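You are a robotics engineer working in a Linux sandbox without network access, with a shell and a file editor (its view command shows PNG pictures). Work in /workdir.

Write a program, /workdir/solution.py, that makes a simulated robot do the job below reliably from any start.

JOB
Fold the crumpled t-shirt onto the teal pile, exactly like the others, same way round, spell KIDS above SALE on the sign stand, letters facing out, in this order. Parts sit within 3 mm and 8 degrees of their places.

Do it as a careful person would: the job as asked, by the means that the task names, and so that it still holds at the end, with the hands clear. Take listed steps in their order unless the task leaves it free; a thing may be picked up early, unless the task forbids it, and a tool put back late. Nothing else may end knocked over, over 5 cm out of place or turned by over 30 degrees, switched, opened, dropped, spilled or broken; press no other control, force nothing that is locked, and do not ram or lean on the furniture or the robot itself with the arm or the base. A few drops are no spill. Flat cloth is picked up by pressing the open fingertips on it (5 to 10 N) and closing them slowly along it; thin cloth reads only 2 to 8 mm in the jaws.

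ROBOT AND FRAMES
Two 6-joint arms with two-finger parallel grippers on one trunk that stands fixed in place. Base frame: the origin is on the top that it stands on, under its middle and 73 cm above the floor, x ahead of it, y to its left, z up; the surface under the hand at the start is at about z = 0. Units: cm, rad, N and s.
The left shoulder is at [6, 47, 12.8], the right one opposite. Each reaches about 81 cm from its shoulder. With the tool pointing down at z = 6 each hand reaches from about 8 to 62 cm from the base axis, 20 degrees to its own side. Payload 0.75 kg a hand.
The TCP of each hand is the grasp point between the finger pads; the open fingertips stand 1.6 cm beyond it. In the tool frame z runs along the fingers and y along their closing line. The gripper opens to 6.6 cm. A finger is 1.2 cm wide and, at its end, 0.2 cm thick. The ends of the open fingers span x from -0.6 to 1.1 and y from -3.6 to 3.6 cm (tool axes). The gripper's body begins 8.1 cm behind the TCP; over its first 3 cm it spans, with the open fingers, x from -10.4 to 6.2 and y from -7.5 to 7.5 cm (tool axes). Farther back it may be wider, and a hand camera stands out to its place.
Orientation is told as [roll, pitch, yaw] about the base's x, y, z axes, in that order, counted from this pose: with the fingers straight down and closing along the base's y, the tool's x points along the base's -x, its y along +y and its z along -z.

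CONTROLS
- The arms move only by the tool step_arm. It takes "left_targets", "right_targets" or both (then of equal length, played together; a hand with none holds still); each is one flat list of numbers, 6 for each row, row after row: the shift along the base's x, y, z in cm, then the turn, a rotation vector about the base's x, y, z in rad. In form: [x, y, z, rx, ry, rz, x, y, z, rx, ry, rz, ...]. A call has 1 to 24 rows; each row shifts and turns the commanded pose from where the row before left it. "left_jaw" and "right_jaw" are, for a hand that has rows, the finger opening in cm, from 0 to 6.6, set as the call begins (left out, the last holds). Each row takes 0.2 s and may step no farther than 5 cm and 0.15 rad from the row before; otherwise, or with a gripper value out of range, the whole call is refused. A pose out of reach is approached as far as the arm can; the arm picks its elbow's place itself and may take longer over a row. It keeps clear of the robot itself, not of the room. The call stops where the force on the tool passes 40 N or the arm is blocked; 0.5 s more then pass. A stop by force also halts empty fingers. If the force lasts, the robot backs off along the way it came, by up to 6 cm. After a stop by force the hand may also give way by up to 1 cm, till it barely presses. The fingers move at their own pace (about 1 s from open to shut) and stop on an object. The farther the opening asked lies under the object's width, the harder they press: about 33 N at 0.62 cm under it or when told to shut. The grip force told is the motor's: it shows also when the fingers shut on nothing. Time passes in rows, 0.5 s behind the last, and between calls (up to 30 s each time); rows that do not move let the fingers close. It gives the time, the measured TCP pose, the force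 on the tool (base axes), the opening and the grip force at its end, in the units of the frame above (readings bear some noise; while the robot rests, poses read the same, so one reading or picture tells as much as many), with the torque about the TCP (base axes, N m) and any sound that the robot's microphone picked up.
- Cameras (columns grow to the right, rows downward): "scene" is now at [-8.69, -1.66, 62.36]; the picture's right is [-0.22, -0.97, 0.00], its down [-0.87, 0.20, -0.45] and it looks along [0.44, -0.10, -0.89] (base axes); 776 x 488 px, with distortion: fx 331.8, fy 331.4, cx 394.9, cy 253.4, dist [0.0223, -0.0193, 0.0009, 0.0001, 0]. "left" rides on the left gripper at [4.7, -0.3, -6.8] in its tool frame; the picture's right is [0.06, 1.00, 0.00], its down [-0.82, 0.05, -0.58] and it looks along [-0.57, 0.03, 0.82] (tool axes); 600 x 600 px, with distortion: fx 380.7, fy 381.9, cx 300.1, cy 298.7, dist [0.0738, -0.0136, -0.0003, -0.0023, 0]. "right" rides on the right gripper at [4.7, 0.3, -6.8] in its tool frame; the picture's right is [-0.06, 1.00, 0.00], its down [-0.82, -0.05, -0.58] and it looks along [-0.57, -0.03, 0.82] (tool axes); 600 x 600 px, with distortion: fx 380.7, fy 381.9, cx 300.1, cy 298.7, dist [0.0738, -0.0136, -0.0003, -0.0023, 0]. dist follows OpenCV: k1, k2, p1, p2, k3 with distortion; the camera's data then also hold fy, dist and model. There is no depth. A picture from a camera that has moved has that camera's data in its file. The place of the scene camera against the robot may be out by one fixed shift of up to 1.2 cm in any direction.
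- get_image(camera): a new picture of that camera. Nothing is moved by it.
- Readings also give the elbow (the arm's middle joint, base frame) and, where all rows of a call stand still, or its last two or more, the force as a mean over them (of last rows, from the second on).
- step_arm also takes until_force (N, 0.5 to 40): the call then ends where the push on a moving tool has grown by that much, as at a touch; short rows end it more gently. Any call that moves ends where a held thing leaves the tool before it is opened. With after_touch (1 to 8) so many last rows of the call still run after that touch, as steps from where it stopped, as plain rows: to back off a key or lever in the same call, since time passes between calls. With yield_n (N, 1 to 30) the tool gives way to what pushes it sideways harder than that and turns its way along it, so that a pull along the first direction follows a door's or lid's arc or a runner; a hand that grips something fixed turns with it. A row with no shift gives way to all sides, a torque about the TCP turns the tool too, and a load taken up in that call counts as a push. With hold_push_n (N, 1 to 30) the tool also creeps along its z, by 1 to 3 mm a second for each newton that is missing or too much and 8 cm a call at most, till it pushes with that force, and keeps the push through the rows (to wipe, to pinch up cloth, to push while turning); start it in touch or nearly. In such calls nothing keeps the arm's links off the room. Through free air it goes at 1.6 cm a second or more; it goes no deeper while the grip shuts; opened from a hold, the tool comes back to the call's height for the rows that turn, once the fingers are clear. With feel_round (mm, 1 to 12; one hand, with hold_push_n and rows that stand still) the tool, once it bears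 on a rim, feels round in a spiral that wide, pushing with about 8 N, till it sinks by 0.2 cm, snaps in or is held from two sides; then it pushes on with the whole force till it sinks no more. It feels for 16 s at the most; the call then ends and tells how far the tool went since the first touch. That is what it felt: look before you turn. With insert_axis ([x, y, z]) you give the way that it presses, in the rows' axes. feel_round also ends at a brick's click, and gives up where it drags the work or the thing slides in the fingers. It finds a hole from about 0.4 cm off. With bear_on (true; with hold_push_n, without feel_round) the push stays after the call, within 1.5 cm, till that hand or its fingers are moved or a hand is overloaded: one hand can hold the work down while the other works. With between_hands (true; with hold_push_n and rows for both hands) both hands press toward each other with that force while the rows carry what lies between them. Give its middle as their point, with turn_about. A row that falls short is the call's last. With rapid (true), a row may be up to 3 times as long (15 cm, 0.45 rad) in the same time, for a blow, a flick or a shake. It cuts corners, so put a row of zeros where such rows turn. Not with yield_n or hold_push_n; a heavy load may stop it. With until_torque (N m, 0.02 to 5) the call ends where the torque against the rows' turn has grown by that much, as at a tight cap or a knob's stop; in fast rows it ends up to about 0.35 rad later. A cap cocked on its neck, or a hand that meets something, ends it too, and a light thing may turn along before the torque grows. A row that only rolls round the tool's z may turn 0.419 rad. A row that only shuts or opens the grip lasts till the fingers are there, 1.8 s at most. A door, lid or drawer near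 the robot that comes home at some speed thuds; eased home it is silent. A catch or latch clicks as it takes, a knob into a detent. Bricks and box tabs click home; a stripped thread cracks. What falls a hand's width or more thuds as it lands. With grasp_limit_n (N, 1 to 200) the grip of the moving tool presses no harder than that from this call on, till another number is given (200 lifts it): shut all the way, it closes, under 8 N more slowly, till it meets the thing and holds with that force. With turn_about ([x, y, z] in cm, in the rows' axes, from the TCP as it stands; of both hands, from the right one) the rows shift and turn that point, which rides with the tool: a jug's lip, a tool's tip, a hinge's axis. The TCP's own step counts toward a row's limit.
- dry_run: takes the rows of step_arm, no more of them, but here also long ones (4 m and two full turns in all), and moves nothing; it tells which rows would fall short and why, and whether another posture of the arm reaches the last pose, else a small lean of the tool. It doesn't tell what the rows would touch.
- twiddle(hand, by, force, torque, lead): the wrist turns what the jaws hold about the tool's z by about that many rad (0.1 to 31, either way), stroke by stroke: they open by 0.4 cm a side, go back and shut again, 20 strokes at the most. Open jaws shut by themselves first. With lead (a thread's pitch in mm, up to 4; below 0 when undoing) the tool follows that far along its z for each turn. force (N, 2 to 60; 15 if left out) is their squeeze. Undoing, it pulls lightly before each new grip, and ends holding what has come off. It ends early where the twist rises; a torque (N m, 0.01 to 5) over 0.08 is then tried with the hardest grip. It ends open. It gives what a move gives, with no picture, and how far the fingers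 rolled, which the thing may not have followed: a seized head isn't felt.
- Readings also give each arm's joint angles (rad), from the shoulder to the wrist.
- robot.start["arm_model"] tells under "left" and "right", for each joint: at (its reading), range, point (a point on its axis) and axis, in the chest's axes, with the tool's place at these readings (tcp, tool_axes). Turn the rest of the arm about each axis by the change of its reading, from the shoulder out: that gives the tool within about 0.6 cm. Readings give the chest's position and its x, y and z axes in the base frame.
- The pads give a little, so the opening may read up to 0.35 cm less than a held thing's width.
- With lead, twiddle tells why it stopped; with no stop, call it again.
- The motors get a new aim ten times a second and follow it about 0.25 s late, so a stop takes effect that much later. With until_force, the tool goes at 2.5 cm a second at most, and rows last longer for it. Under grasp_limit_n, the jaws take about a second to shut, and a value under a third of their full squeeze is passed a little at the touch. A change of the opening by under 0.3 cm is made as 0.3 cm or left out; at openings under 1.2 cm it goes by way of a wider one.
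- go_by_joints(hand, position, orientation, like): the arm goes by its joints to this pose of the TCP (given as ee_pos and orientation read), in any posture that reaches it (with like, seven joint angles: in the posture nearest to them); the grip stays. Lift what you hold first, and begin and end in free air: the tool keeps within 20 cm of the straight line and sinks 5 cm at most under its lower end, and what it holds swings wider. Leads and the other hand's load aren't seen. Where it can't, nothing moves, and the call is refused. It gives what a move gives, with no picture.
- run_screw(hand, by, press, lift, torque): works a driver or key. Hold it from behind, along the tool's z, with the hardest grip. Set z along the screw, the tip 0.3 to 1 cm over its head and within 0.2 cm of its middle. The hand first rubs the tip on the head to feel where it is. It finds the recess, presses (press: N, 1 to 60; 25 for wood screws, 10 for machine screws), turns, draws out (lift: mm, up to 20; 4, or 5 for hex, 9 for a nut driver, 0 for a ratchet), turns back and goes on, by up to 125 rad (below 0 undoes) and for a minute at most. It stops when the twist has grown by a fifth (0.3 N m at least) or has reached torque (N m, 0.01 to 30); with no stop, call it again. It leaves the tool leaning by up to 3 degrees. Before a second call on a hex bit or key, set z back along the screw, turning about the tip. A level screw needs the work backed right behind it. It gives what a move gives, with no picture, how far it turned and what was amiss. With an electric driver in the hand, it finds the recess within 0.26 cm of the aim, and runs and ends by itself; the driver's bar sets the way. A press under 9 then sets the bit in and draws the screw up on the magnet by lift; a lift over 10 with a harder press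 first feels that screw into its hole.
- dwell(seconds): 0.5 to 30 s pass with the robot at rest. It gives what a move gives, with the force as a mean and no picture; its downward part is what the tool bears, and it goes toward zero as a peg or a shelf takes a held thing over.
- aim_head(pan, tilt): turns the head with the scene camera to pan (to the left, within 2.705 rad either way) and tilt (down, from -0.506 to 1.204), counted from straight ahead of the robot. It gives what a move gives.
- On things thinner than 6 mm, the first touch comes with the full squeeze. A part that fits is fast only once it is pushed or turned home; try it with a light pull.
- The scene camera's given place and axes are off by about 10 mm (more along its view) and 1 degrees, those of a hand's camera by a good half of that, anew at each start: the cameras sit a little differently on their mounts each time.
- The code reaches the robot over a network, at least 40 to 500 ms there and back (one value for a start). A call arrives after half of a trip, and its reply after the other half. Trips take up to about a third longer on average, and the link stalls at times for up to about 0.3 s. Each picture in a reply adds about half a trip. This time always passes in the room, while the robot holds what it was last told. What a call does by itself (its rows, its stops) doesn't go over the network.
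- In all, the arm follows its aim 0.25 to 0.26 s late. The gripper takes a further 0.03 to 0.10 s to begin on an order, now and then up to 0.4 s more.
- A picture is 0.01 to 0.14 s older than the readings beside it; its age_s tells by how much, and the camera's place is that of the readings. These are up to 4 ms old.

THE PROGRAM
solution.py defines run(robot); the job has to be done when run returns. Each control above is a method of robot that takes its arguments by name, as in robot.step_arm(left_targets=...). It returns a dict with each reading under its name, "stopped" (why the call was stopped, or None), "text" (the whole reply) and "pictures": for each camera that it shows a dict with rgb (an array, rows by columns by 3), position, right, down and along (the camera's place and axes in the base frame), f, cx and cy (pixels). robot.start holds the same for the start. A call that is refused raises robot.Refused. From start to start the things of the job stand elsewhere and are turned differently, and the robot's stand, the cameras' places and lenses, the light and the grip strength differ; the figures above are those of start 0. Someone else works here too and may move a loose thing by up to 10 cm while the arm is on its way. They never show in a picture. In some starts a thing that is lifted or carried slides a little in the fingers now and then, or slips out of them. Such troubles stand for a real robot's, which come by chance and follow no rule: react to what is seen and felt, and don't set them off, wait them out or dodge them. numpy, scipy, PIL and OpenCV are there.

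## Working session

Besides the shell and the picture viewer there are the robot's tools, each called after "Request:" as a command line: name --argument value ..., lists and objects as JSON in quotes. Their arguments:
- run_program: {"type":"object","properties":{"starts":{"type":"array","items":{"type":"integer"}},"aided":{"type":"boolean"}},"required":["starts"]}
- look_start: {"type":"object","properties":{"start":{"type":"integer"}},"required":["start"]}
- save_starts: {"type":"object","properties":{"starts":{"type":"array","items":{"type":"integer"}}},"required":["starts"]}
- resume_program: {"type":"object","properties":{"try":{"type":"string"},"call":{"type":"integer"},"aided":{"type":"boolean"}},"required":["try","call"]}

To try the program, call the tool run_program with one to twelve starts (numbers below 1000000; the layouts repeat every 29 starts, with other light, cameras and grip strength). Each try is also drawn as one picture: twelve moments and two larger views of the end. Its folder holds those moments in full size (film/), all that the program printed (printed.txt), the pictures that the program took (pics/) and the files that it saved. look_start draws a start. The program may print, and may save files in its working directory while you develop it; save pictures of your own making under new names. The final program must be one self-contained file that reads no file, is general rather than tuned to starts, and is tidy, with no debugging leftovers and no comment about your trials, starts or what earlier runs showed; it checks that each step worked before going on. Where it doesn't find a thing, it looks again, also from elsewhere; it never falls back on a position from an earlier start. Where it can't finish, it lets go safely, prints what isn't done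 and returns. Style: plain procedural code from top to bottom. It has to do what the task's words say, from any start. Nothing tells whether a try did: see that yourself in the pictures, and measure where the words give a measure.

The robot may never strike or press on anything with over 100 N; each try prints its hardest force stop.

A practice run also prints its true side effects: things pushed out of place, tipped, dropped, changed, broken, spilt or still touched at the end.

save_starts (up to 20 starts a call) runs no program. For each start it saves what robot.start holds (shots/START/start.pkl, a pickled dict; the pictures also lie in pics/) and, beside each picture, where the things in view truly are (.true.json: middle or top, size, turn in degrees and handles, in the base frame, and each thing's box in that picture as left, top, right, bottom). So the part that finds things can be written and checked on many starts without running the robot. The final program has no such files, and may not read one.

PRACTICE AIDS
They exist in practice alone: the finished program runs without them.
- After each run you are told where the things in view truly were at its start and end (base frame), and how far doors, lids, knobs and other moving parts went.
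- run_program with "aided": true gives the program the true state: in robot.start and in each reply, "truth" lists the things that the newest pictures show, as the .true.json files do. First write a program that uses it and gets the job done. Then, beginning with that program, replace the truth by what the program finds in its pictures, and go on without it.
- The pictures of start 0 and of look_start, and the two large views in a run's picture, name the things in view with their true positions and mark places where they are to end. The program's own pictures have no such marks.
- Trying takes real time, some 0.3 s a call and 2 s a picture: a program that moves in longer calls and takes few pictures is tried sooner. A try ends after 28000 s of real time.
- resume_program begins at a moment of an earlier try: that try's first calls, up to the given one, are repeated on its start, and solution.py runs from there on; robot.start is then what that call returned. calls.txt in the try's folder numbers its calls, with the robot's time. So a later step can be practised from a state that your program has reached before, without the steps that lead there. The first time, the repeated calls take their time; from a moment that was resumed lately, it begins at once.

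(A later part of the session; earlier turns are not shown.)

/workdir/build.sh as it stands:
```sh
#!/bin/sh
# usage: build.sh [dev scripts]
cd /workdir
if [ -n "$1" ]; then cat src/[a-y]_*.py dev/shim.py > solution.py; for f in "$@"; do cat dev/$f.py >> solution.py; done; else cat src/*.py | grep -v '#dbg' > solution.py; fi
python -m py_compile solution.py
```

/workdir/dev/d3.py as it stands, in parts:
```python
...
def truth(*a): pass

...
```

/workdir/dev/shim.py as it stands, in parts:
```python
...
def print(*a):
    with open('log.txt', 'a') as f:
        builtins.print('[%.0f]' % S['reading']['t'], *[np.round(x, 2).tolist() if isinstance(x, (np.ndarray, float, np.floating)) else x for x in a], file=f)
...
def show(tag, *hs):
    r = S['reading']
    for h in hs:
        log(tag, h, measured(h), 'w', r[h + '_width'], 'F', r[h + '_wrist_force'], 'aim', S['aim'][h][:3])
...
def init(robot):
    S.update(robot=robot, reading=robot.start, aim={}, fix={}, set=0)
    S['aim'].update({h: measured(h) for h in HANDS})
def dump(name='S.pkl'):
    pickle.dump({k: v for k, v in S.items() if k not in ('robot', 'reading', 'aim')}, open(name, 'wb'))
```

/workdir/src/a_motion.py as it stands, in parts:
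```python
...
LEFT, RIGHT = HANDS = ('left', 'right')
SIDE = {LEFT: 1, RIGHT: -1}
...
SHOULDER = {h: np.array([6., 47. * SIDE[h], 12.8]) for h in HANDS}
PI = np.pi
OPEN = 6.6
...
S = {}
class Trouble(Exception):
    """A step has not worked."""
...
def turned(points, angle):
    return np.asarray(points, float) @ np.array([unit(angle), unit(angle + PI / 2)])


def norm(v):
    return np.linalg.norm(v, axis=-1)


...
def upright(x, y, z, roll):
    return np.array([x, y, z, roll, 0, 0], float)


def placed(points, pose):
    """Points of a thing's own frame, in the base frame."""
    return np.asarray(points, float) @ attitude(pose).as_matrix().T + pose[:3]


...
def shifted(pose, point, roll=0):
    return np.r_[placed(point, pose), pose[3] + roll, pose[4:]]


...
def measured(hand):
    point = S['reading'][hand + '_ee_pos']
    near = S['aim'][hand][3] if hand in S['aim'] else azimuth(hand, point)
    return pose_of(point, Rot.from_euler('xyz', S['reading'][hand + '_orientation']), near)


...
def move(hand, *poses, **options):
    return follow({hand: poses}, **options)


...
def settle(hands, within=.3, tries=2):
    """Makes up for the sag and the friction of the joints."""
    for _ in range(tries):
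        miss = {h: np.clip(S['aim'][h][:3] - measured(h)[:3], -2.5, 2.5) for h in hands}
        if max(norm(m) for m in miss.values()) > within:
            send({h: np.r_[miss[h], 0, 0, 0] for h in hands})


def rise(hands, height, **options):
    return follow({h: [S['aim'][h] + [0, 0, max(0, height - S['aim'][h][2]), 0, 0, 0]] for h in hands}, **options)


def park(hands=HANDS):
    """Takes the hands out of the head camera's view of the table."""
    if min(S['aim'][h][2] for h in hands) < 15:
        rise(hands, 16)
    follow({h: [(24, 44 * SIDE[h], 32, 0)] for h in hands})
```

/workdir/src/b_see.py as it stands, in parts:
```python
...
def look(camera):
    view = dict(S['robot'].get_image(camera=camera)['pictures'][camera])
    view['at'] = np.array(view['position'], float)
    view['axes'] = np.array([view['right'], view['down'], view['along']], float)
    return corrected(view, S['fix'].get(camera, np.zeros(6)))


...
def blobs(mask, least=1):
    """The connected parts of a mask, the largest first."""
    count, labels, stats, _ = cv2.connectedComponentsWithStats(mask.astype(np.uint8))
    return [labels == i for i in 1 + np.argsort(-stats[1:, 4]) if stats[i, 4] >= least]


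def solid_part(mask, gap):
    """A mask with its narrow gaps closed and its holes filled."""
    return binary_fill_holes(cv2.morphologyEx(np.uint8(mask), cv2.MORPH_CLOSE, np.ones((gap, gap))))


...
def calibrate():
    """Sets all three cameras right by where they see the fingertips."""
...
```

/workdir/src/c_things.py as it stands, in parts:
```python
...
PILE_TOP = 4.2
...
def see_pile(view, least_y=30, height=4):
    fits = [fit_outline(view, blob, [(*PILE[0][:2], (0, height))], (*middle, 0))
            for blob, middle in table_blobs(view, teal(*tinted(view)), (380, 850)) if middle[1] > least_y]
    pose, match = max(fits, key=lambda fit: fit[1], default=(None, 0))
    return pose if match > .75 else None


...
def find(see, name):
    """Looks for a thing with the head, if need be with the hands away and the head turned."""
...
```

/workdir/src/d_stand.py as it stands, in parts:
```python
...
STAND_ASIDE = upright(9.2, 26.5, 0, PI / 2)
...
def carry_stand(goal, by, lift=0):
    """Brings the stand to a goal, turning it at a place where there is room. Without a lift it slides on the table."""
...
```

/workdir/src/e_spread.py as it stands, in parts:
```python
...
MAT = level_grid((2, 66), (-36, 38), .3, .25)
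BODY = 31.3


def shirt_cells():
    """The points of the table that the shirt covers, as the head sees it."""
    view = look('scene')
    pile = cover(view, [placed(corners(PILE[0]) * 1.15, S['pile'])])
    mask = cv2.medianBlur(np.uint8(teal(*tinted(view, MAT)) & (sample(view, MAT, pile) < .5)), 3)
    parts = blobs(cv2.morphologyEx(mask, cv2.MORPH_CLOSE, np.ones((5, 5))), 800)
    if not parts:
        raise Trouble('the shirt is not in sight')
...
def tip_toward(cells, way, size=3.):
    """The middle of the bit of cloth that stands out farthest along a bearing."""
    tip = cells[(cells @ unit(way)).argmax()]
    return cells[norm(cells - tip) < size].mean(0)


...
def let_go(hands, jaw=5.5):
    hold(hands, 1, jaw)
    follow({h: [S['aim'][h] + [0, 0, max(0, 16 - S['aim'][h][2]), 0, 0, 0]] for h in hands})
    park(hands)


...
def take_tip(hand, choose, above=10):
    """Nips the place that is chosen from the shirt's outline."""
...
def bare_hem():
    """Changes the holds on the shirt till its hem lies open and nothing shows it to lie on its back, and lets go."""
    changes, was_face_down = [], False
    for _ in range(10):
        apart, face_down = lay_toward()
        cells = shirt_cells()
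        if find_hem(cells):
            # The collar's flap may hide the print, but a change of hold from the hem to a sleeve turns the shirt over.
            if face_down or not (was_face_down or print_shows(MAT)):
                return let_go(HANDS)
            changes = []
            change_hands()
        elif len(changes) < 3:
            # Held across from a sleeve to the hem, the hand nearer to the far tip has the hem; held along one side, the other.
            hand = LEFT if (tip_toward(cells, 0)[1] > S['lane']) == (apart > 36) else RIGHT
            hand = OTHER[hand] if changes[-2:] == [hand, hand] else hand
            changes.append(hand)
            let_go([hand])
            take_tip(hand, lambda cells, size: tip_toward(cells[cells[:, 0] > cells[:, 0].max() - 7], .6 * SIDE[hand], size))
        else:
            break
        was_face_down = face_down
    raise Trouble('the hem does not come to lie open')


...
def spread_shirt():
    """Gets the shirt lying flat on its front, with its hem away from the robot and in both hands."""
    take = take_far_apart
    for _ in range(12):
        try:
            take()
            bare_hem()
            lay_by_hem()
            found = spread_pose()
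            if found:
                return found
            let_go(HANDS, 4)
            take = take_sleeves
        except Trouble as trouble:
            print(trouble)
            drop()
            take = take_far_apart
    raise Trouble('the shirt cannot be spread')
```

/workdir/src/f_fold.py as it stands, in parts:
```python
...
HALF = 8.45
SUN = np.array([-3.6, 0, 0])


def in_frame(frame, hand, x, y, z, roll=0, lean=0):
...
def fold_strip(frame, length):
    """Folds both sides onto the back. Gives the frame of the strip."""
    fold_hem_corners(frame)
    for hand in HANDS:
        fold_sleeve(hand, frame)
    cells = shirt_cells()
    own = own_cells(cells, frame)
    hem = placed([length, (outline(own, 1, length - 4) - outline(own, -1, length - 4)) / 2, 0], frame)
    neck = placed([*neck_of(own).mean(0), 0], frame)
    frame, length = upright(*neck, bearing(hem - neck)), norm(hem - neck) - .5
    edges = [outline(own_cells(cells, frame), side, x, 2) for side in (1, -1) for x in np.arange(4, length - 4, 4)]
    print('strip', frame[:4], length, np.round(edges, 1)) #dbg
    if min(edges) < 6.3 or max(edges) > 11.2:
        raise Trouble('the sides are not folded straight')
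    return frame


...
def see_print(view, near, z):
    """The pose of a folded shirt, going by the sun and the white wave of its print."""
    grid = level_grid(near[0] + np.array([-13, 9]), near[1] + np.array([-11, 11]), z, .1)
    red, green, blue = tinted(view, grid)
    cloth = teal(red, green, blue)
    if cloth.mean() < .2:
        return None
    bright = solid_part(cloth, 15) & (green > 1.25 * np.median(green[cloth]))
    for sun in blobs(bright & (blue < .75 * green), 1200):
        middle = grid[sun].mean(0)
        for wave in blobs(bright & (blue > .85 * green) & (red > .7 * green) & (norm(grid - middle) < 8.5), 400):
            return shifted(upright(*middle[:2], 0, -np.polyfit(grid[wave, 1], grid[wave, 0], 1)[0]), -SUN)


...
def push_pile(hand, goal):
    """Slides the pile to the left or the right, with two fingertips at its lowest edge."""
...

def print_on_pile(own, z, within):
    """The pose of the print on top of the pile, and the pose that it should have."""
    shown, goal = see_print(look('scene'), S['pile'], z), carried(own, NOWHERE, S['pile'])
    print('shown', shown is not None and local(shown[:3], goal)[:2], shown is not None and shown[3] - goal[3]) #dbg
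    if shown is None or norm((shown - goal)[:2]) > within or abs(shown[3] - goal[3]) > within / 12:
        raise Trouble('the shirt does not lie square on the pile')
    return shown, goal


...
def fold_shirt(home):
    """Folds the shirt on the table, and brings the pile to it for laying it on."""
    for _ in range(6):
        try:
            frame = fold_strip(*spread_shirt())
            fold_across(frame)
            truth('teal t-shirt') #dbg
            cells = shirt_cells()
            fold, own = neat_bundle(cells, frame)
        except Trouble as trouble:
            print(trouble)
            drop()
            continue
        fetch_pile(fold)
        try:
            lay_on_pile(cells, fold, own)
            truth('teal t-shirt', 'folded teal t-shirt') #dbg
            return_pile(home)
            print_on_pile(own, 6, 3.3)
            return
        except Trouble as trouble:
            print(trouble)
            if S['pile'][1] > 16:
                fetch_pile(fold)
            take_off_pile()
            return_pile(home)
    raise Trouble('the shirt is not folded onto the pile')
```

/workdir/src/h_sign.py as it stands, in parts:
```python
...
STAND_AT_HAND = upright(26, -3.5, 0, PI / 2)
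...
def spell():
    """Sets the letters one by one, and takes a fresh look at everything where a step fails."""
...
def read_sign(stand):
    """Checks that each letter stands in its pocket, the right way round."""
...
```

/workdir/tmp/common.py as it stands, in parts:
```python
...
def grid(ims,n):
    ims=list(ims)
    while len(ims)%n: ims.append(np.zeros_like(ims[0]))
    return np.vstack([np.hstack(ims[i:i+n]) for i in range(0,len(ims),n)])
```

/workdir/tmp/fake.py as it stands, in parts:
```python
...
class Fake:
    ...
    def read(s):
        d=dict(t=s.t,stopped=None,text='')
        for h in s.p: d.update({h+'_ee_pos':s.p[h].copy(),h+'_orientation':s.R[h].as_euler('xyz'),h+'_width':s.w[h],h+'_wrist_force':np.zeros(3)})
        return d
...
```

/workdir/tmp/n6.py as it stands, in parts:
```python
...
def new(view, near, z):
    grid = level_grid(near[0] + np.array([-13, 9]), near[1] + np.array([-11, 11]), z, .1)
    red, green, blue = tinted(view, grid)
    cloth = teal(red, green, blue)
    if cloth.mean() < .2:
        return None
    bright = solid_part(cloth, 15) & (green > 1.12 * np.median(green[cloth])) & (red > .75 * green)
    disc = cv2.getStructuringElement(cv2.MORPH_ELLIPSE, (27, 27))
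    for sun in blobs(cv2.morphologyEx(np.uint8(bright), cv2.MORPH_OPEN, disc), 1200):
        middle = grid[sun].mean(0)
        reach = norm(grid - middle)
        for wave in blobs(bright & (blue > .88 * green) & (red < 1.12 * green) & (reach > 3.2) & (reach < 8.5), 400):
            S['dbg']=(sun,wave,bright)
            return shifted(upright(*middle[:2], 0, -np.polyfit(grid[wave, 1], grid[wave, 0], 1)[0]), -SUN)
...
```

View /workdir/tmp/m.png

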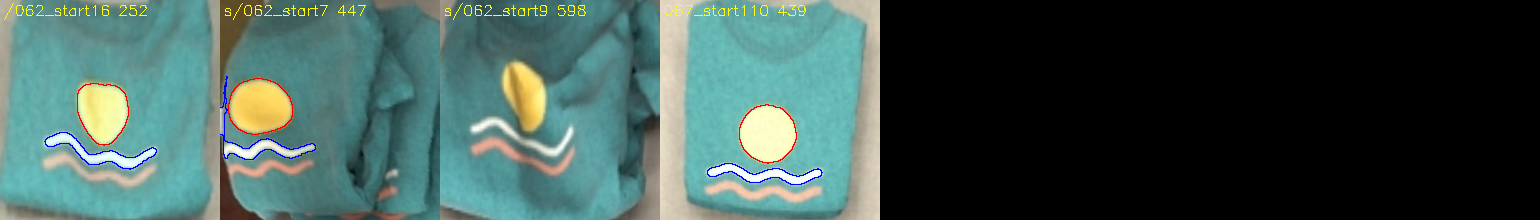

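```bash
cd /workdir; grep -h -E "leg |pile \[|TRUE folded" runs/067_start101/log.txt runs/067_start111/log.txt | cut -c1-210; cat dev/st7.py dev/d3.py
```

```text
[21] pile [33.22, 51.34, 0.0, -0.04, 0.0, 0.0] lane 2.5 stand [34.01, 31.7, 0.0, 1.54, 0.0, 0.0]
[348] leg left [33.26, 60.89, 2.45, 1.54, -0.01, -0.05] w 6.6 F [3.6, 1.7, -0.5] aim [33.41, 60.84, 3.1]
[351] leg left [26.52, 12.07, 2.11, 1.56, 0.0, -0.03] w 6.6 F [-2.9, 4.3, 1.2] aim [26.54, 11.59, 3.1]
[356] pile [24.21, 2.25, 0.0, -0.07] goal [26.56, 1.59, 0.0, 0.0]
[392] leg right [21.66, -7.38, 2.59, -1.81, 0.03, 0.02] w 6.57 F [-1.9, -4.8, 0.2] aim [21.81, -6.95, 3.1]
[394] leg right [27.17, 12.35, 2.32, -1.78, 0.11, 0.23] w 6.57 F [-0.6, -4.0, 1.4] aim [27.06, 12.68, 3.1]
[400] pile [32.3, 22.69, 0.0, -0.28] home [33.22, 51.34, 0.0, -0.04]
[400] TRUE folded {'centre': [31.8, 23.0, 3.1], 'yaw': -108.0, 'tilt': 0}
[400] TRUE folded {'centre': [31.2, 21.1, 1.0], 'yaw': -103.0, 'tilt': 0}
[410] leg left [30.84, 13.37, 2.18, -1.72, -0.05, 0.07] w 6.6 F [3.4, -5.4, -1.4] aim [30.98, 13.28, 3.1]
[413] leg left [32.8, 40.58, 2.09, -1.61, -0.05, 0.04] w 6.6 F [3.0, -1.1, -0.1] aim [32.84, 40.65, 3.1]
[418] pile [32.88, 52.06, 0.0, -0.09] home [33.22, 51.34, 0.0, -0.04]
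[418] TRUE folded {'centre': [31.9, 52.5, 3.1], 'yaw': -96.0, 'tilt': 0}
[418] TRUE folded {'centre': [31.7, 50.7, 1.0], 'yaw': -91.0, 'tilt': 0}
[418] TRUE folded {'centre': [31.9, 52.5, 3.1], 'yaw': -96.0, 'tilt': 0}
[418] TRUE folded {'centre': [31.7, 50.7, 1.0], 'yaw': -91.0, 'tilt': 0}
[20] pile [32.69, 41.25, 0.0, 0.13, 0.0, 0.0] lane -4.0 stand [35.56, 21.33, 0.0, 3.05, 0.0, 0.0]
[409] leg left [31.9, 50.87, 2.56, 1.63, 0.0, -0.04] w 6.59 F [4.4, 1.2, -0.6] aim [32.07, 50.73, 3.1]
[412] leg left [25.82, 5.93, 1.79, 1.62, 0.01, -0.02] w 6.59 F [-2.4, 5.0, 2.1] aim [25.71, 5.44, 3.1]
[418] pile [27.36, -4.38, 0.0, 0.11] goal [26.22, -4.55, 0.0, 0.05]
[454] leg right [26.16, -14.22, 2.69, -1.63, 0.02, 0.02] w 6.59 F [-2.9, -3.6, 0.1] aim [26.64, -13.86, 3.1]
[456] leg right [29.97, 11.46, 1.66, -1.73, 0.11, 0.23] w 6.59 F [-2.9, -8.0, 0.8] aim [30.2, 12.0, 3.1]
[462] pile [34.95, 22.67, 0.0, -0.17] home [32.69, 41.25, 0.0, 0.13]
[462] TRUE folded {'centre': [34.4, 21.9, 3.1], 'yaw': -100.0, 'tilt': 0}
[462] TRUE folded {'centre': [34.5, 20.8, 1.0], 'yaw': -99.0, 'tilt': 0}
[472] leg left [34.08, 13.32, 2.63, -1.67, -0.05, 0.08] w 6.59 F [4.5, -4.8, -0.1] aim [34.15, 13.2, 3.1]
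[475] leg left [33.92, 30.63, 2.28, -1.45, -0.06, 0.06] w 6.59 F [4.0, -2.8, -0.6] aim [33.98, 30.63, 3.1]
[480] pile [30.5, 41.45, 0.0, 0.26] home [32.69, 41.25, 0.0, 0.13]
[480] TRUE folded {'centre': [30.0, 40.4, 3.1], 'yaw': -76.0, 'tilt': 0}
[480] TRUE folded {'centre': [30.6, 40.2, 1.0], 'yaw': -75.0, 'tilt': 0}
[480] TRUE folded {'centre': [30.0, 40.4, 3.1], 'yaw': -76.0, 'tilt': 0}
[480] TRUE folded {'centre': [30.6, 40.2, 1.0], 'yaw': -75.0, 'tilt': 0}

import pickle
STATE = pickle.loads(b'\x80\x04\x95X\x02\x00\x00\x00\x00\x00\x00}\x94(\x8c\x03fix\x94}\x94(\x8c\x05scene\x94\x8c\x16numpy._core.multiarray\x94\x8c\x0c_reconstruct\x94\x93\x94\x8c\x05numpy\x94\x8c\x07ndarray\x94\x93\x94K\x00\x85\x94C\x01b\x94\x87\x94R\x94(K\x01K\x06\x85\x94h\x07\x8c\x05dtype\x94\x93\x94\x8c\x02f8\x94\x89\x88\x87\x94R\x94(K\x03\x8c\x01<\x94NNNJ\xff\xff\xff\xffJ\xff\xff\xff\xffK\x00t\x94b\x89C0\xe6\x01\xee\xea\xe8K\xd8\xbf\xeb.\xd7F\xf0\xc4\xc4\xbf\xfb!c\xedo\x80\xe4\xbf\xaf\xe6p\t;\xc5\x7f\xbfV4\x14\x01]\xa1\x84?"/<\x9a\xcb{`\xbf\x94t\x94b\x8c\x04left\x94h\x06h\tK\x00\x85\x94h\x0b\x87\x94R\x94(K\x01K\x06\x85\x94h\x13\x89C0\xec96\x1d\xb0\xa0\xbd\xbfT\x99\xcd\x87rW\xd5?\x15N\xbfwfu\xc9\xbf\xb7j\xf1\x8f\xf5\xc6@?\xf0O=\xe0\xd2\xad%?\xbf\xcfq\xa4\xaa\xe5h?\x94t\x94b\x8c\x05right\x94h\x06h\tK\x00\x85\x94h\x0b\x87\x94R\x94(K\x01K\x06\x85\x94h\x13\x89C0^|S\\\xf6\x84\xd5\xbf\x13D\xc5\'\xacG\xca?4\xdd&\xf9\xe0\x0e\xb9\xbfW\x16t\x8d\x02\x9c4?\xa2\xf3\x01\x16X4P?\x85M\xf4\x18\x83\x9e\x80\xbf\x94t\x94bu\x8c\x05table\x94h\x06h\tK\x00\x85\x94h\x0b\x87\x94R\x94(K\x01K\x03\x85\x94h\x10\x8c\x02f4\x94\x89\x88\x87\x94R\x94(K\x03h\x14NNNJ\xff\xff\xff\xffJ\xff\xff\xff\xffK\x00t\x94b\x89C\x0c\x00t0C\x00K(C\x00\x00\x1bC\x94t\x94b\x8c\x04tray\x94h\x06h\tK\x00\x85\x94h\x0b\x87\x94R\x94(K\x01K\x04K\x02\x86\x94h-\x89C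 \x00\x00\xecA\x00\x00T\xc2\x00\x00.B\x00\x00T\xc2\x00\x00.B\x00\x00\xfc\xc1\x00\x00\xecA\x00\x00\xfc\xc1\x94t\x94b\x8c\x04lane\x94h\x04\x8c\x06scalar\x94\x93\x94h\x10\x8c\x02f4\x94\x89\x88\x87\x94R\x94(K\x03h\x14NNNJ\xff\xff\xff\xffJ\xff\xff\xff\xffK\x00t\x94bC\x04\x00\x00\x80\xc0\x94\x86\x94R\x94u.')

def where(tag):
    T = S['robot'].get_image(camera='scene').get('truth') or []
    log(tag, [(t['name'][:3], np.round(np.mean(t['corners'], 0)[:2] if 'corners' in t else t['centre'][:2], 1).tolist(), t.get('top_z', t.get('yaw'))) for t in T if 'teal' in t['name']])

_push = push_pile
def push_pile(hand, goal):
    _push(hand, goal)
    where('pushed')
def truth(*a): pass

def run(robot):
    init(robot)
    S.update(STATE)
    S['pile'] = upright(27.25, -1.6, 0, -.07)
    where('begin')
    try:
        take_off_pile()
        where('off')
        return_pile(upright(33.44, 42.74, 0, -.02))
        fetch_pile(upright(39.8, -3.9, 0, .02))
    except Trouble as t:
        print(t)
```

```bash
cd /workdir; python - <<'E'
p='src/f_fold.py'; s=open(p).read()
s=s.replace('''    bright = solid_part(cloth, 15) & (green > 1.25 * np.median(green[cloth]))
    for sun in blobs(bright & (blue < .75 * green), 1200):
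        middle = grid[sun].mean(0)
        for wave in blobs(bright & (blue > .85 * green) & (red > .7 * green) & (norm(grid - middle) < 8.5), 400):
''','''    bright = solid_part(cloth, 15) & (green > 1.12 * np.median(green[cloth])) & (red > .75 * green)
    for sun in blobs(cv2.morphologyEx(np.uint8(bright), cv2.MORPH_OPEN, cv2.getStructuringElement(cv2.MORPH_ELLIPSE, (27, 27))), 1200):
        middle = grid[sun].mean(0)
        around = (norm(grid - middle) > 3.2) & (norm(grid - middle) < 8.5)
        for wave in blobs(bright & around & (blue > .88 * green) & (red < 1.12 * green), 400):
''')
old=s[s.index('def push_pile'):s.index('def print_on_pile')]
s=s.replace(old,'''def push_pile(hand, goal, lean):
    """Slides the pile straight to the left or the right, with two fingertips at its lowest edge."""
    start = S['pile']
    way = goal - start
    way[0] = np.clip(way[0], -.3 * abs(way[1]), .3 * abs(way[1]))
    side = -np.sign(way[1])

    def beside(share, y, z=3.1):
        pile = upright(*(start + share * way)[:3], np.clip(start[3] + share * way[3], -.18, .18))
        along, across = turned(way[:2], -pile[3])
        return np.r_[placed([-9.5 * along / abs(across), side * y, z], pile), pile[3] + side * PI / 2, turned([0, -side * lean], pile[3])]

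    rise([hand], 18)
    move(hand, beside(0, 13.5, 18), jaw=OPEN)
    move(hand, beside(0, 13.5), step=2.5)
    settle([hand], .2)
    # The table ends close to the pile's left, so the fingers come down on it only when the pile is under way.
    move(hand, beside(0, 9.5), step=1.5)
    show('leg', hand) #dbg
    sag = .03 * max(0, np.diff(norm(np.array([beside(share, 10)[:3] for share in (0, 1)]) - SHOULDER[hand]))[0])
    move(hand, beside(1, 9.8, 3.1 + sag), step=3, hold_push_n=2)
    show('leg', hand) #dbg
    S['aim'][hand] = end = measured(hand)
    move(hand, end + [0, 3 * side, 1.5, 0, 0, 0], end + [0, 4 * side, 13, 0, 0, 0], step=2.5)
    park([hand])


def fetch_pile(fold):
    """Pushes the pile past the stand, and then in front of the bundle's fold."""
    goal = shifted(fold, [-14, 0, 0])
    for _ in range(5):
        stop = upright(CORRIDOR, goal[1] + 20, 0, 0) if S['pile'][1] > goal[1] + 27 else goal
        push_pile(LEFT, stop, .05)
        shown = see_print(look('scene'), stop, PILE_TOP)
        S['pile'] = find(lambda view: see_pile(view, goal[1] + 3), 'the pile') if shown is None else shown
        print('pile', S['pile'][:4], 'goal', stop[:4]); truth('folded teal t-shirt') #dbg
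        if abs(S['pile'][1] - goal[1]) < 3:
            return
    raise Trouble('the pile cannot be fetched')


def return_pile(home):
    """Pushes the pile back to where it stood, the right hand beginning and the left ending."""
    for _ in range(7):
        x, y = S['pile'][:2]
        if y < 16:
            push_pile(RIGHT, upright(max(CORRIDOR, (x + home[0]) / 2), 22, 0, 0), .17)
        else:
            push_pile(LEFT, home - [0, .5 if y < home[1] - 3 else 14, 0, 0, 0, 0], .17)
        S['pile'] = find(lambda view: see_pile(view, 5, 6), 'the pile')
        print('pile', S['pile'][:4], 'home', home[:4]); truth('folded teal t-shirt') #dbg
        if norm((S['pile'] - home)[:2]) < 3.3:
            return
    raise Trouble('the pile cannot be pushed back')


''')
s=s.replace("SUN = np.array([-3.6, 0, 0])\n","SUN = np.array([-3.6, 0, 0])\nCORRIDOR = STAND_ASIDE[0] + 18\n")
s=s.replace("min(edges) < 6.3","min(edges) < 5.8")
s=s.replace("    for _ in range(6):\n        try:\n            frame = fold_strip","    for _ in tries(6):\n        try:\n            frame = fold_strip")
open(p,'w').write(s)
p='src/e_spread.py'; s=open(p).read()
s=s.replace("BODY = 31.3\n\n\n",'''BODY = 31.3
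PATIENCE = 1100


def tries(count):
    """So many tries at a step, while the seconds allowed for the shirt last."""
    return itertools.takewhile(lambda _: S['reading']['t'] < PATIENCE, range(count))


''')
s=s.replace("    for _ in range(10):\n        apart, face_down","    for _ in tries(10):\n        apart, face_down")
s=s.replace("    for _ in range(12):\n","    for _ in tries(12):\n")
open(p,'w').write(s)
E
grep -n "tries" src/*.py
```

```text
src/a_motion.py:210:def settle(hands, within=.3, tries=2):
src/a_motion.py:212:    for _ in range(tries):
src/e_spread.py:10:def tries(count):
src/e_spread.py:11:    """So many tries at a step, while the seconds allowed for the shirt last."""
src/e_spread.py:74:    settle(hands, tries=1)
src/e_spread.py:221:    for _ in tries(10):
src/e_spread.py:301:    for _ in tries(12):
src/f_fold.py:29:    settle(HANDS, tries=1)
src/f_fold.py:124:    settle(HANDS, tries=1)
src/f_fold.py:270:    for _ in tries(6):
```

```bash
cd /workdir; cut -c1-200 src/g_letters.py; cat src/h_sign.py; ls dev
```

```text
# ---------------------------------------------------------------- reading the blocks

STROKES = {
    'K': [[(-.56, .7), (-.56, -.7)], [(-.4, -.15), (.48, .72)], [(-.05, .1), (.55, -.7)]],
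    'I': [[(0, .7), (0, -.7)]],
    'D': [[(-.56, .68), (.05, .68), (.43, .45), (.57, 0), (.43, -.45), (.05, -.68), (-.56, -.68), (-.56, .68)]],
    'S': [[(.5, .42), (.3, .66), (-.05, .7), (-.42, .6), (-.52, .35), (-.3, .13), (.3, -.08), (.52, -.35), (.38, -.63), (0, -.72),
           (-.4, -.64), (-.58, -.42)]],
    'A': [[(-.58, -.7), (0, .72), (.58, -.7)], [(-.4, -.3), (.4, -.3)]],
    'L': [[(-.45, .72), (-.45, -.68), (.55, -.68)]],
    'E': [[(.5, .7), (-.52, .7), (-.52, -.7), (.52, -.7)], [(-.52, 0), (.4, 0)]]}
FACE = level_grid((-1.1, 1.15), (-1.1, 1.15), 3, .1)
ROUND = np.float32(norm(FACE[..., :2]) < 1.08)


def glyph(letter, roll):
    """A letter as it shows on top of a rolled block, made ready for matching."""
    drawn = np.zeros((150, 150), np.float32)
    cv2.polylines(drawn, [np.int32(75.5 - 50 * np.array(line)) for line in STROKES[letter]], False, 1., 12)
    ink = cv2.remap(cv2.GaussianBlur(drawn, (0, 0), 4), np.float32(75 + 50 * turned(FACE[..., :2], -roll)), None, cv2.INTER_LINEAR)
    ink = (ink - np.average(ink, weights=ROUND)) * ROUND
    return np.float32(ink / np.linalg.norm(ink))


def redness(view, grid):
    return np.log(sample(view, grid) + 15) @ np.float32([1, -.5, -.5])


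def letter_matches(view, grid, rolls):
    """For each letter and each roll: how well it fits at each point of a grid."""
    ink = cv2.morphologyEx(redness(view, grid), cv2.MORPH_TOPHAT, np.ones((8, 8)))
    sums, squares = (cv2.filter2D(image, -1, ROUND) for image in (ink, ink * ink))
    spread = np.sqrt(squares - sums ** 2 / ROUND.sum() + .3)
    return {(letter, roll): cv2.filter2D(ink, -1, glyph(letter, roll)) / spread for letter in STROKES for roll in rolls}


def read_top(view, block):
    """How well each letter fits on top of a block, in each of the four ways round."""
    matches = letter_matches(view, placed(level_grid((-1.4, 1.45), (-1.4, 1.45), 3, .1), block), np.arange(4) * PI / 2)
    return {kind: match[11:-11, 11:-11].max() for kind, match in matches.items()}


def facing(view, pose):
    """1 where a block faces its own +y and -1 where it faces the other way, going by the face that the camera sees."""
    eye = local(view['at'], pose) - [0, 0, 1.5]
    side = np.sign(eye[1])
    wall = placed(level_grid((-.9, .9), (.7, 2.4), 1.1 * side, .06)[..., [0, 2, 1]], pose)
    ink = np.diff(np.percentile(redness(view, wall), (30, 93)))[0]
    print('ink', ink, (abs(eye[1]) - 1.1) / norm(eye)) #dbg
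    return side * np.sign(ink - .1)


def see_blocks(view, middle, reach, hidden=()):
    """The upright blocks near a point that lies about as high as their tops, each with its letter."""
    grid = middle + level_grid((-reach, reach), (-reach, reach), 0, .1)
    matches = letter_matches(view, grid, np.arange(36) * PI / 18)
    best, picture, found = np.max(list(matches.values()), 0), edge_picture(view, hidden), []
    for i, j in np.argwhere((best > .66) & (best == cv2.dilate(best, np.ones((21, 21))))):
        _, roll = max(matches, key=lambda kind: matches[kind][i, j])
        block, match = fit_edges(view, picture, BLOCK, upright(*grid[i, j] - [0, 0, 3], roll), np.array([.4, .4, .6, .08, .06, .06]))
        fits = read_top(view, block)
        letter, roll = max(fits, key=fits.get)
        rival = max(fits[kind] for kind in fits if kind[0] != letter)
        S.get('cands', []).append((letter, block, fits[letter, roll], match, rival)) #dbg
        if match > .45 and fits[letter, roll] > max(.8, rival + .12) and all(norm((block - other)[:2]) > 1 for _, other in found):
            found.append((letter, shifted(block, [0, 0, 0], roll)))
    # The letter on a block's front can pass for the top of another block.
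    outlines = [cover(view, [placed(corners(BLOCK[0]), pose)]) for _, pose in found]
    return [(letter, pose) for letter, pose in found if sample(view, placed([[[0, 0, 3]]], pose), sum(outlines)) < 1.5]


# ---------------------------------------------------------------- spelling the sign

WORDS = 'KIDS' 'SALE'
STAND_AT_HAND = upright(26, -3.5, 0, PI / 2)
BLOCK_GRIP = np.array([0, 0, 3.2])
LOOKOUTS = ((-6, 0), (-15, -3), (-2, -7), (-3, 8), (-15, -11), (-13, 14), (-24, 0), (-3, 22), (-18, 30), (0, 36))


def find_block(letter):
    """Looks over the tray and round it from one place after another, till a letter shows."""
    for offset in LOOKOUTS:
        if letter in S['blocks']:
            break
        spot = S['tray'].mean(0) + offset
        rise([RIGHT], 14)
        move(RIGHT, (*spot, 19, 0), jaw=OPEN)
        for seen, pose in see_blocks(look(RIGHT), np.r_[spot + [4, 0], 3.3], 14, finger_shapes(RIGHT)):
            print('see', seen, pose) #dbg
            if (abs(local(pose[:3], S['stand'])[:2]) > [7, 5]).any():
                S['blocks'].setdefault(seen, pose)
    if letter not in S['blocks']:
        raise Trouble('cannot find the letter ' + letter)
    return S['blocks'].pop(letter)


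def wrist_roll(pose):
    """The pose with its roll counted so that the right wrist can take it."""
    way = azimuth(RIGHT, pose)
    return np.r_[pose[:3], way + wrap(pose[3] - way), pose[4:]]


def over_block(block, offset):
    """A pose of the hand with its fingers along a block's front and back."""
    return wrist_roll(shifted(block, BLOCK_GRIP + offset, PI * (abs(wrap(block[3] - azimuth(RIGHT, block))) > 2.6)))


def follow_block(letter, block, starts, doubt):
    """Looks at a block that should be near a pose. Gives the view and the block's pose."""
    view = look(RIGHT)
    picture = edge_picture(view, finger_shapes(RIGHT))
    block, match = max((fit_edges(view, picture, BLOCK, shifted(block, [x, y, 0]), doubt * np.array([1, 1, 1, .15, .09, .09]))
                        for x in starts for y in starts), key=lambda fit: fit[1])
    fits = read_top(view, block)
    print('hover', block, match, fits[letter, 0], max(fits.values()), local(measured(RIGHT)[:3], block)) #dbg
    if match < .5 or max(fits.values()) > max(.8, fits[letter, 0] + .2):
        raise Trouble('the block is not where it was')
    return view, block


def approach_block(letter, block):
    """Comes near a block from its front or its back, to see which it is. Gives the block's pose."""
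    side = np.sign(local([20, -20, 0], block)[1])
    rise([RIGHT], 14)
    move(RIGHT, over_block(upright(*block[:4]), [0, 7.5 * side, 9]), jaw=OPEN)
    view, block = follow_block(letter, block, (-1.3, 0, 1.3), .5)
    return shifted(block, [0, 0, 0], PI * (letter in 'SI' and facing(view, block) < 0))


def grip_block(letter, block):
    """Takes a block by its front and back. Gives its pose in the hand."""
    for attempt in range(5):
        hover = over_block(block, [0, 0, 2.7])
        move(RIGHT, *[hover + 4 * UP] * (attempt == 0), hover, step=3, jaw=3.5)
        settle([RIGHT], .2)
        _, block = follow_block(letter, block, (0,), .4)
        off = local(measured(RIGHT)[:3], block) - BLOCK_GRIP
        if abs(off[0]) < .3 and abs(off[1]) < .25:
            break
    S['aim'][RIGHT][:3] = measured(RIGHT)[:3]
    if not move(RIGHT, S['aim'][RIGHT] - off[2] * UP, step=1):
        raise Trouble('the fingers do not go down beside the block')
    settle([RIGHT], .3, 1)
    hold([RIGHT], 1, 0)
    show('grip', RIGHT) #dbg
    if abs(width(RIGHT) - 2.1) > .35:
        raise Trouble('the block is not in the grip')
    return upright(*-BLOCK_GRIP, PI * (np.cos(block[3] - hover[3]) < 0))


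def block_in_hand(view, held):
    """The pose of the block in the hand; it may have slid or tipped between the fingers."""
    if width(RIGHT) < 1.7:
        raise Trouble('the block has slipped out')
    picture, hand = edge_picture(view), measured(RIGHT)
    guesses = [carried(held, np.r_[0, 0, -1, 0, 0, 0], np.r_[0, 0, -1, 0, tip, 0]) for tip in (0, -.25, .25)]
    block, match = max((fit_edges(view, picture, BLOCK, carried(guess, NOWHERE, hand), np.array([.3, .3, .4, .02, .07, .07])) for guess in guesses),
                       key=lambda fit: fit[1])
    print('held', carried(block, hand, NOWHERE), match) #dbg
    if match < .5:
        raise Trouble('the block does not sit well in the hand')
    return carried(block, hand, NOWHERE)


def off_pocket(view, block, doubt):
    """Finds the stand in a view, and gives a block's pose from the next pocket."""
    picture = edge_picture(view, finger_shapes(RIGHT) + [placed(corners(BLOCK[0]), block)])
    stand, match = fit_edges(view, picture, STAND + set_blocks(), S['stand'], doubt * np.array([1, 1, 1, .07, .06, .06]))
    off = carried(block, shifted(stand, POCKETS[S['set']]), NOWHERE)
    print('aim', off, match, stand) #dbg
    if match < .5:
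        raise Trouble('the hand does not see the stand')
    S['stand'] = stand
    return np.r_[off[:3], wrap(off[3]), off[4:]]


def sight_block(held, doubt=.3):
    view = look(RIGHT)
    held = block_in_hand(view, held)
    return held, off_pocket(view, carried(held, NOWHERE, measured(RIGHT)), doubt)


def over_pocket(held, height):
    """The pose of the hand that has its block at a height over the next pocket."""
    return wrist_roll(carried(NOWHERE, held, shifted(S['stand'], POCKETS[S['set']] + [0, 0, height])))


def set_block(held):
    """Stands the held block in the next pocket and lets go. Gives its pose, as seen from just above."""
    rise([RIGHT], 13, step=2.5)
    high = over_pocket(held, 11 - POCKETS[S['set']][2])
    move(RIGHT, high, over_pocket(held, 3.8))
    held, off = sight_block(held, .7)
    for attempt in range(8):
        # The joints stick, so each try comes down the same way from above, shifted by the last one's miss.
        S['aim'][RIGHT] = start = measured(RIGHT)
        lift = [start + (3.8 - off[2]) * UP, over_pocket(held, 3.8)] * (attempt > 0)
        move(RIGHT, *lift, over_pocket(held, 1.35), step=1.3)
        held, off = sight_block(held)
        if (abs(off[[0, 1, 3]]) < np.array([.18, .12, .045]) * (1 + attempt / 6)).all():
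            S['aim'][RIGHT] = measured(RIGHT)
            move(RIGHT, over_pocket(held, -.25), step=.8)
            held, off = sight_block(held)
            if off[2] < .33 and abs(off[0]) < .2:
                break
    else:
        raise Trouble('the block does not go into its pocket')
    block = carried(held, NOWHERE, measured(RIGHT))
    hold([RIGHT], 1, 3.1)
    move(RIGHT, S['aim'][RIGHT] + 3.2 * UP, step=1.5)
    return block


def seat_block(letter, held):
    """Sets a block, and takes it up again while it does not sit flat in its pocket."""
    for _ in range(3):
        view, block = follow_block(letter, set_block(held), (0,), .3)
        off = off_pocket(view, block, .3)
        if (abs(off) < [.25, .2, .22, .08, .07, .07]).all():
            return
        held = grip_block(letter, block)
    raise Trouble('the block does not sit in its pocket')


def put_block_aside():
    """Stands a block that the hand still holds on the table, between the stand and the tray."""
    if 1.7 < width(RIGHT) < 2.6:
        rise([RIGHT], 13, step=2.5)
        move(RIGHT, (20, -20, 13), (20, -20, 5))
        move(RIGHT, (20, -20, 2.8), step=.8)
        hold([RIGHT], 1, 4)
    rise([RIGHT], 16, step=2.5)


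def survey_stand():
    """Has the stand brought within the right hand's reach, and finds it with that hand's camera."""
    park([RIGHT])
    stand = carry_stand(STAND_AT_HAND, (26, 6))
    S['stand'] = over_stand(RIGHT, stand, wrist_roll(stand)[3])
    S['blocks'] = dict(see_blocks(look(RIGHT), placed(POCKETS[S['set']] + [0, 0, 3], S['stand']), 2))


def spell():
    """Sets the letters one by one, and takes a fresh look at everything where a step fails."""
    sure = False
    for letter in WORDS:
        print('LETTER', letter) #dbg
        for _ in range(4):
            try:
                if not sure:
                    survey_stand()
                seat_block(letter, grip_block(letter, approach_block(letter, find_block(letter))))
                sure = True
                break
            except Trouble as trouble:
                print(trouble)
                put_block_aside()
                sure = False
        else:
            raise Trouble('the letter %s is not set' % letter)
        S['set'] += 1
    rise([RIGHT], 16, step=2.5)
    park([RIGHT])


def read_sign(stand):
    """Checks that each letter stands in its pocket, the right way round."""
    stand = over_stand(LEFT, stand, roll_for(LEFT, stand, stand[3] + PI / 2))
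    view = look(LEFT)
    park([LEFT])
    for letter, pocket in zip(WORDS, POCKETS):
        print('read', letter, read_top(view, shifted(stand, pocket))[letter, 0]) #dbg
        if read_top(view, shifted(stand, pocket))[letter, 0] < .55:
            raise Trouble('the letter %s does not show in its place' % letter)
d1.py
d2.py
d3.py
e1.py
e10.py
e11.py
e12.py
e13.py
e14.py
e15.py
e16.py
e17.py
e18.py
e19.py
e2.py
e20.py
e21.py
e22.py
e3.py
e4.py
e5.py
e6.py
e7.py
e8.py
e9.py
e_062.py
e_067.py
e_spread_053.py
f_062.py
f_067.py
f_fold_053.py
f_fold_old.py
g1.py
k1.py
lib0.py
lib1.py
lib2.py
p0.py
p1.py
p2.py
p3.py
p4.py
p5.py
p6.py
p7.py
r1.py
shim.py
st20.py
st3.py
st7.py
u.py
u2.py
x1.py
x2.py
x3.py
x4.py
x5.py
x6.py
x7.py
xl.py
z.py
```

```bash
cd /workdir; sed -i 's/def tries(count)/def attempts(count)/; s/in tries(/in attempts(/' src/e_spread.py src/f_fold.py
cat > dev/t1.py <<'E'


def run(robot):
    init(robot)
    try:
        calibrate()
        S['pile'] = pile_home = find(see_pile, 'the pile')
        S['tray'] = find(see_tray, 'the tray')
        S['lane'] = np.clip(S['tray'][:, 1].max() + 25, -4, 2.5)
        stand_home = find(see_stand, 'the stand')
        print('pile', S['pile'], 'lane', S['lane'], 'stand', stand_home); dump(); truth('folded teal t-shirt')
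        carry_stand(STAND_ASIDE, (20, 23), 5.5)
        take_tip(LEFT, lambda cells, size: tip_toward(cells, 2.8, size), above=14)
        move(LEFT, (*S['aim'][LEFT][:2], 14), (42, S['lane'] + 6, 48), (59, S['lane'] + 6, 42), (60, S['lane'] + 6, 8))
        let_go([LEFT])
        fetch_pile(upright(40.4, S['lane'] - .5, 0, 0))
        return_pile(pile_home)
        spell()
        read_sign(carry_stand(stand_home, STAND_AT_HAND[:2]))
        print('Done.')
    except (Trouble, robot.Refused) as trouble:
        print('Stopped', trouble)
    dump()
E
./build.sh t1
cd tmp; python - <<'E'
from dev import *
S['pile']=upright(33,51,0,-.04); S['aim']={h:np.array([24,44*SIDE[h],32,0,0,0.]) for h in HANDS}
def move(h,*p,**k): print(h,*p,k); S['aim'][h]=p[-1]
rise=settle=show=park=lambda *a,**k:None
measured=lambda h:S['aim'][h]
push_pile(LEFT,upright(27.2,22,0,0),.05)
S['pile']=upright(26,2,0,-.24); push_pile(RIGHT,upright(29.5,22,0,0),.17)
E
```

```text
Traceback (most recent call last):
  File "<stdin>", line 6, in <module>
  File "<string>", line 177, in push_pile
  File "<string>", line 219, in rise
  File "<string>", line 189, in follow
  File "<string>", line 180, in send
KeyError: 'robot'
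```

```bash
cd /workdir/tmp; python - <<'E'
import dev
from dev import *
S['pile']=upright(33,51,0,-.04); S['aim']={h:np.array([24,44*SIDE[h],32,0,0,0.]) for h in HANDS}
def move(h,*p,**k): print(h,*p,k); S['aim'][h]=p[-1]
dev.move=move; dev.rise=dev.settle=dev.show=dev.park=lambda *a,**k:None
dev.measured=lambda h:S['aim'][h]
push_pile(LEFT,upright(27.2,22,0,0),.05)
S['pile']=upright(26,2,0,-.24); push_pile(RIGHT,upright(29.5,22,0,0),.17)
E
```

```text
left [35.05 64.43 18.    1.53 -0.   -0.05] {'jaw': 6.6}
left [35.05 64.43  3.1   1.53 -0.   -0.05] {'step': 2.5}
left [34.89 60.43  3.1   1.53 -0.   -0.05] {'step': 1.5}
left [29.1  31.8   3.1   1.57 -0.   -0.05] {'step': 3, 'hold_push_n': 2}
left [29.1  34.8   4.6   1.57 -0.   -0.05] [29.1  35.8  16.1   1.57 -0.   -0.05] {'step': 2.5}
right [ 23.65 -11.29  18.    -1.75   0.03   0.17] {'jaw': 6.6}
right [ 23.65 -11.29   3.1   -1.75   0.03   0.17] {'step': 2.5}
right [24.36 -7.36  3.1  -1.75  0.03  0.17] {'step': 1.5}
right [27.84 12.2   3.68 -1.57  0.    0.17] {'step': 3, 'hold_push_n': 2}
right [27.84  9.2   5.18 -1.57  0.    0.17] [27.84  8.2  16.68 -1.57  0.    0.17] {'step': 2.5}
```

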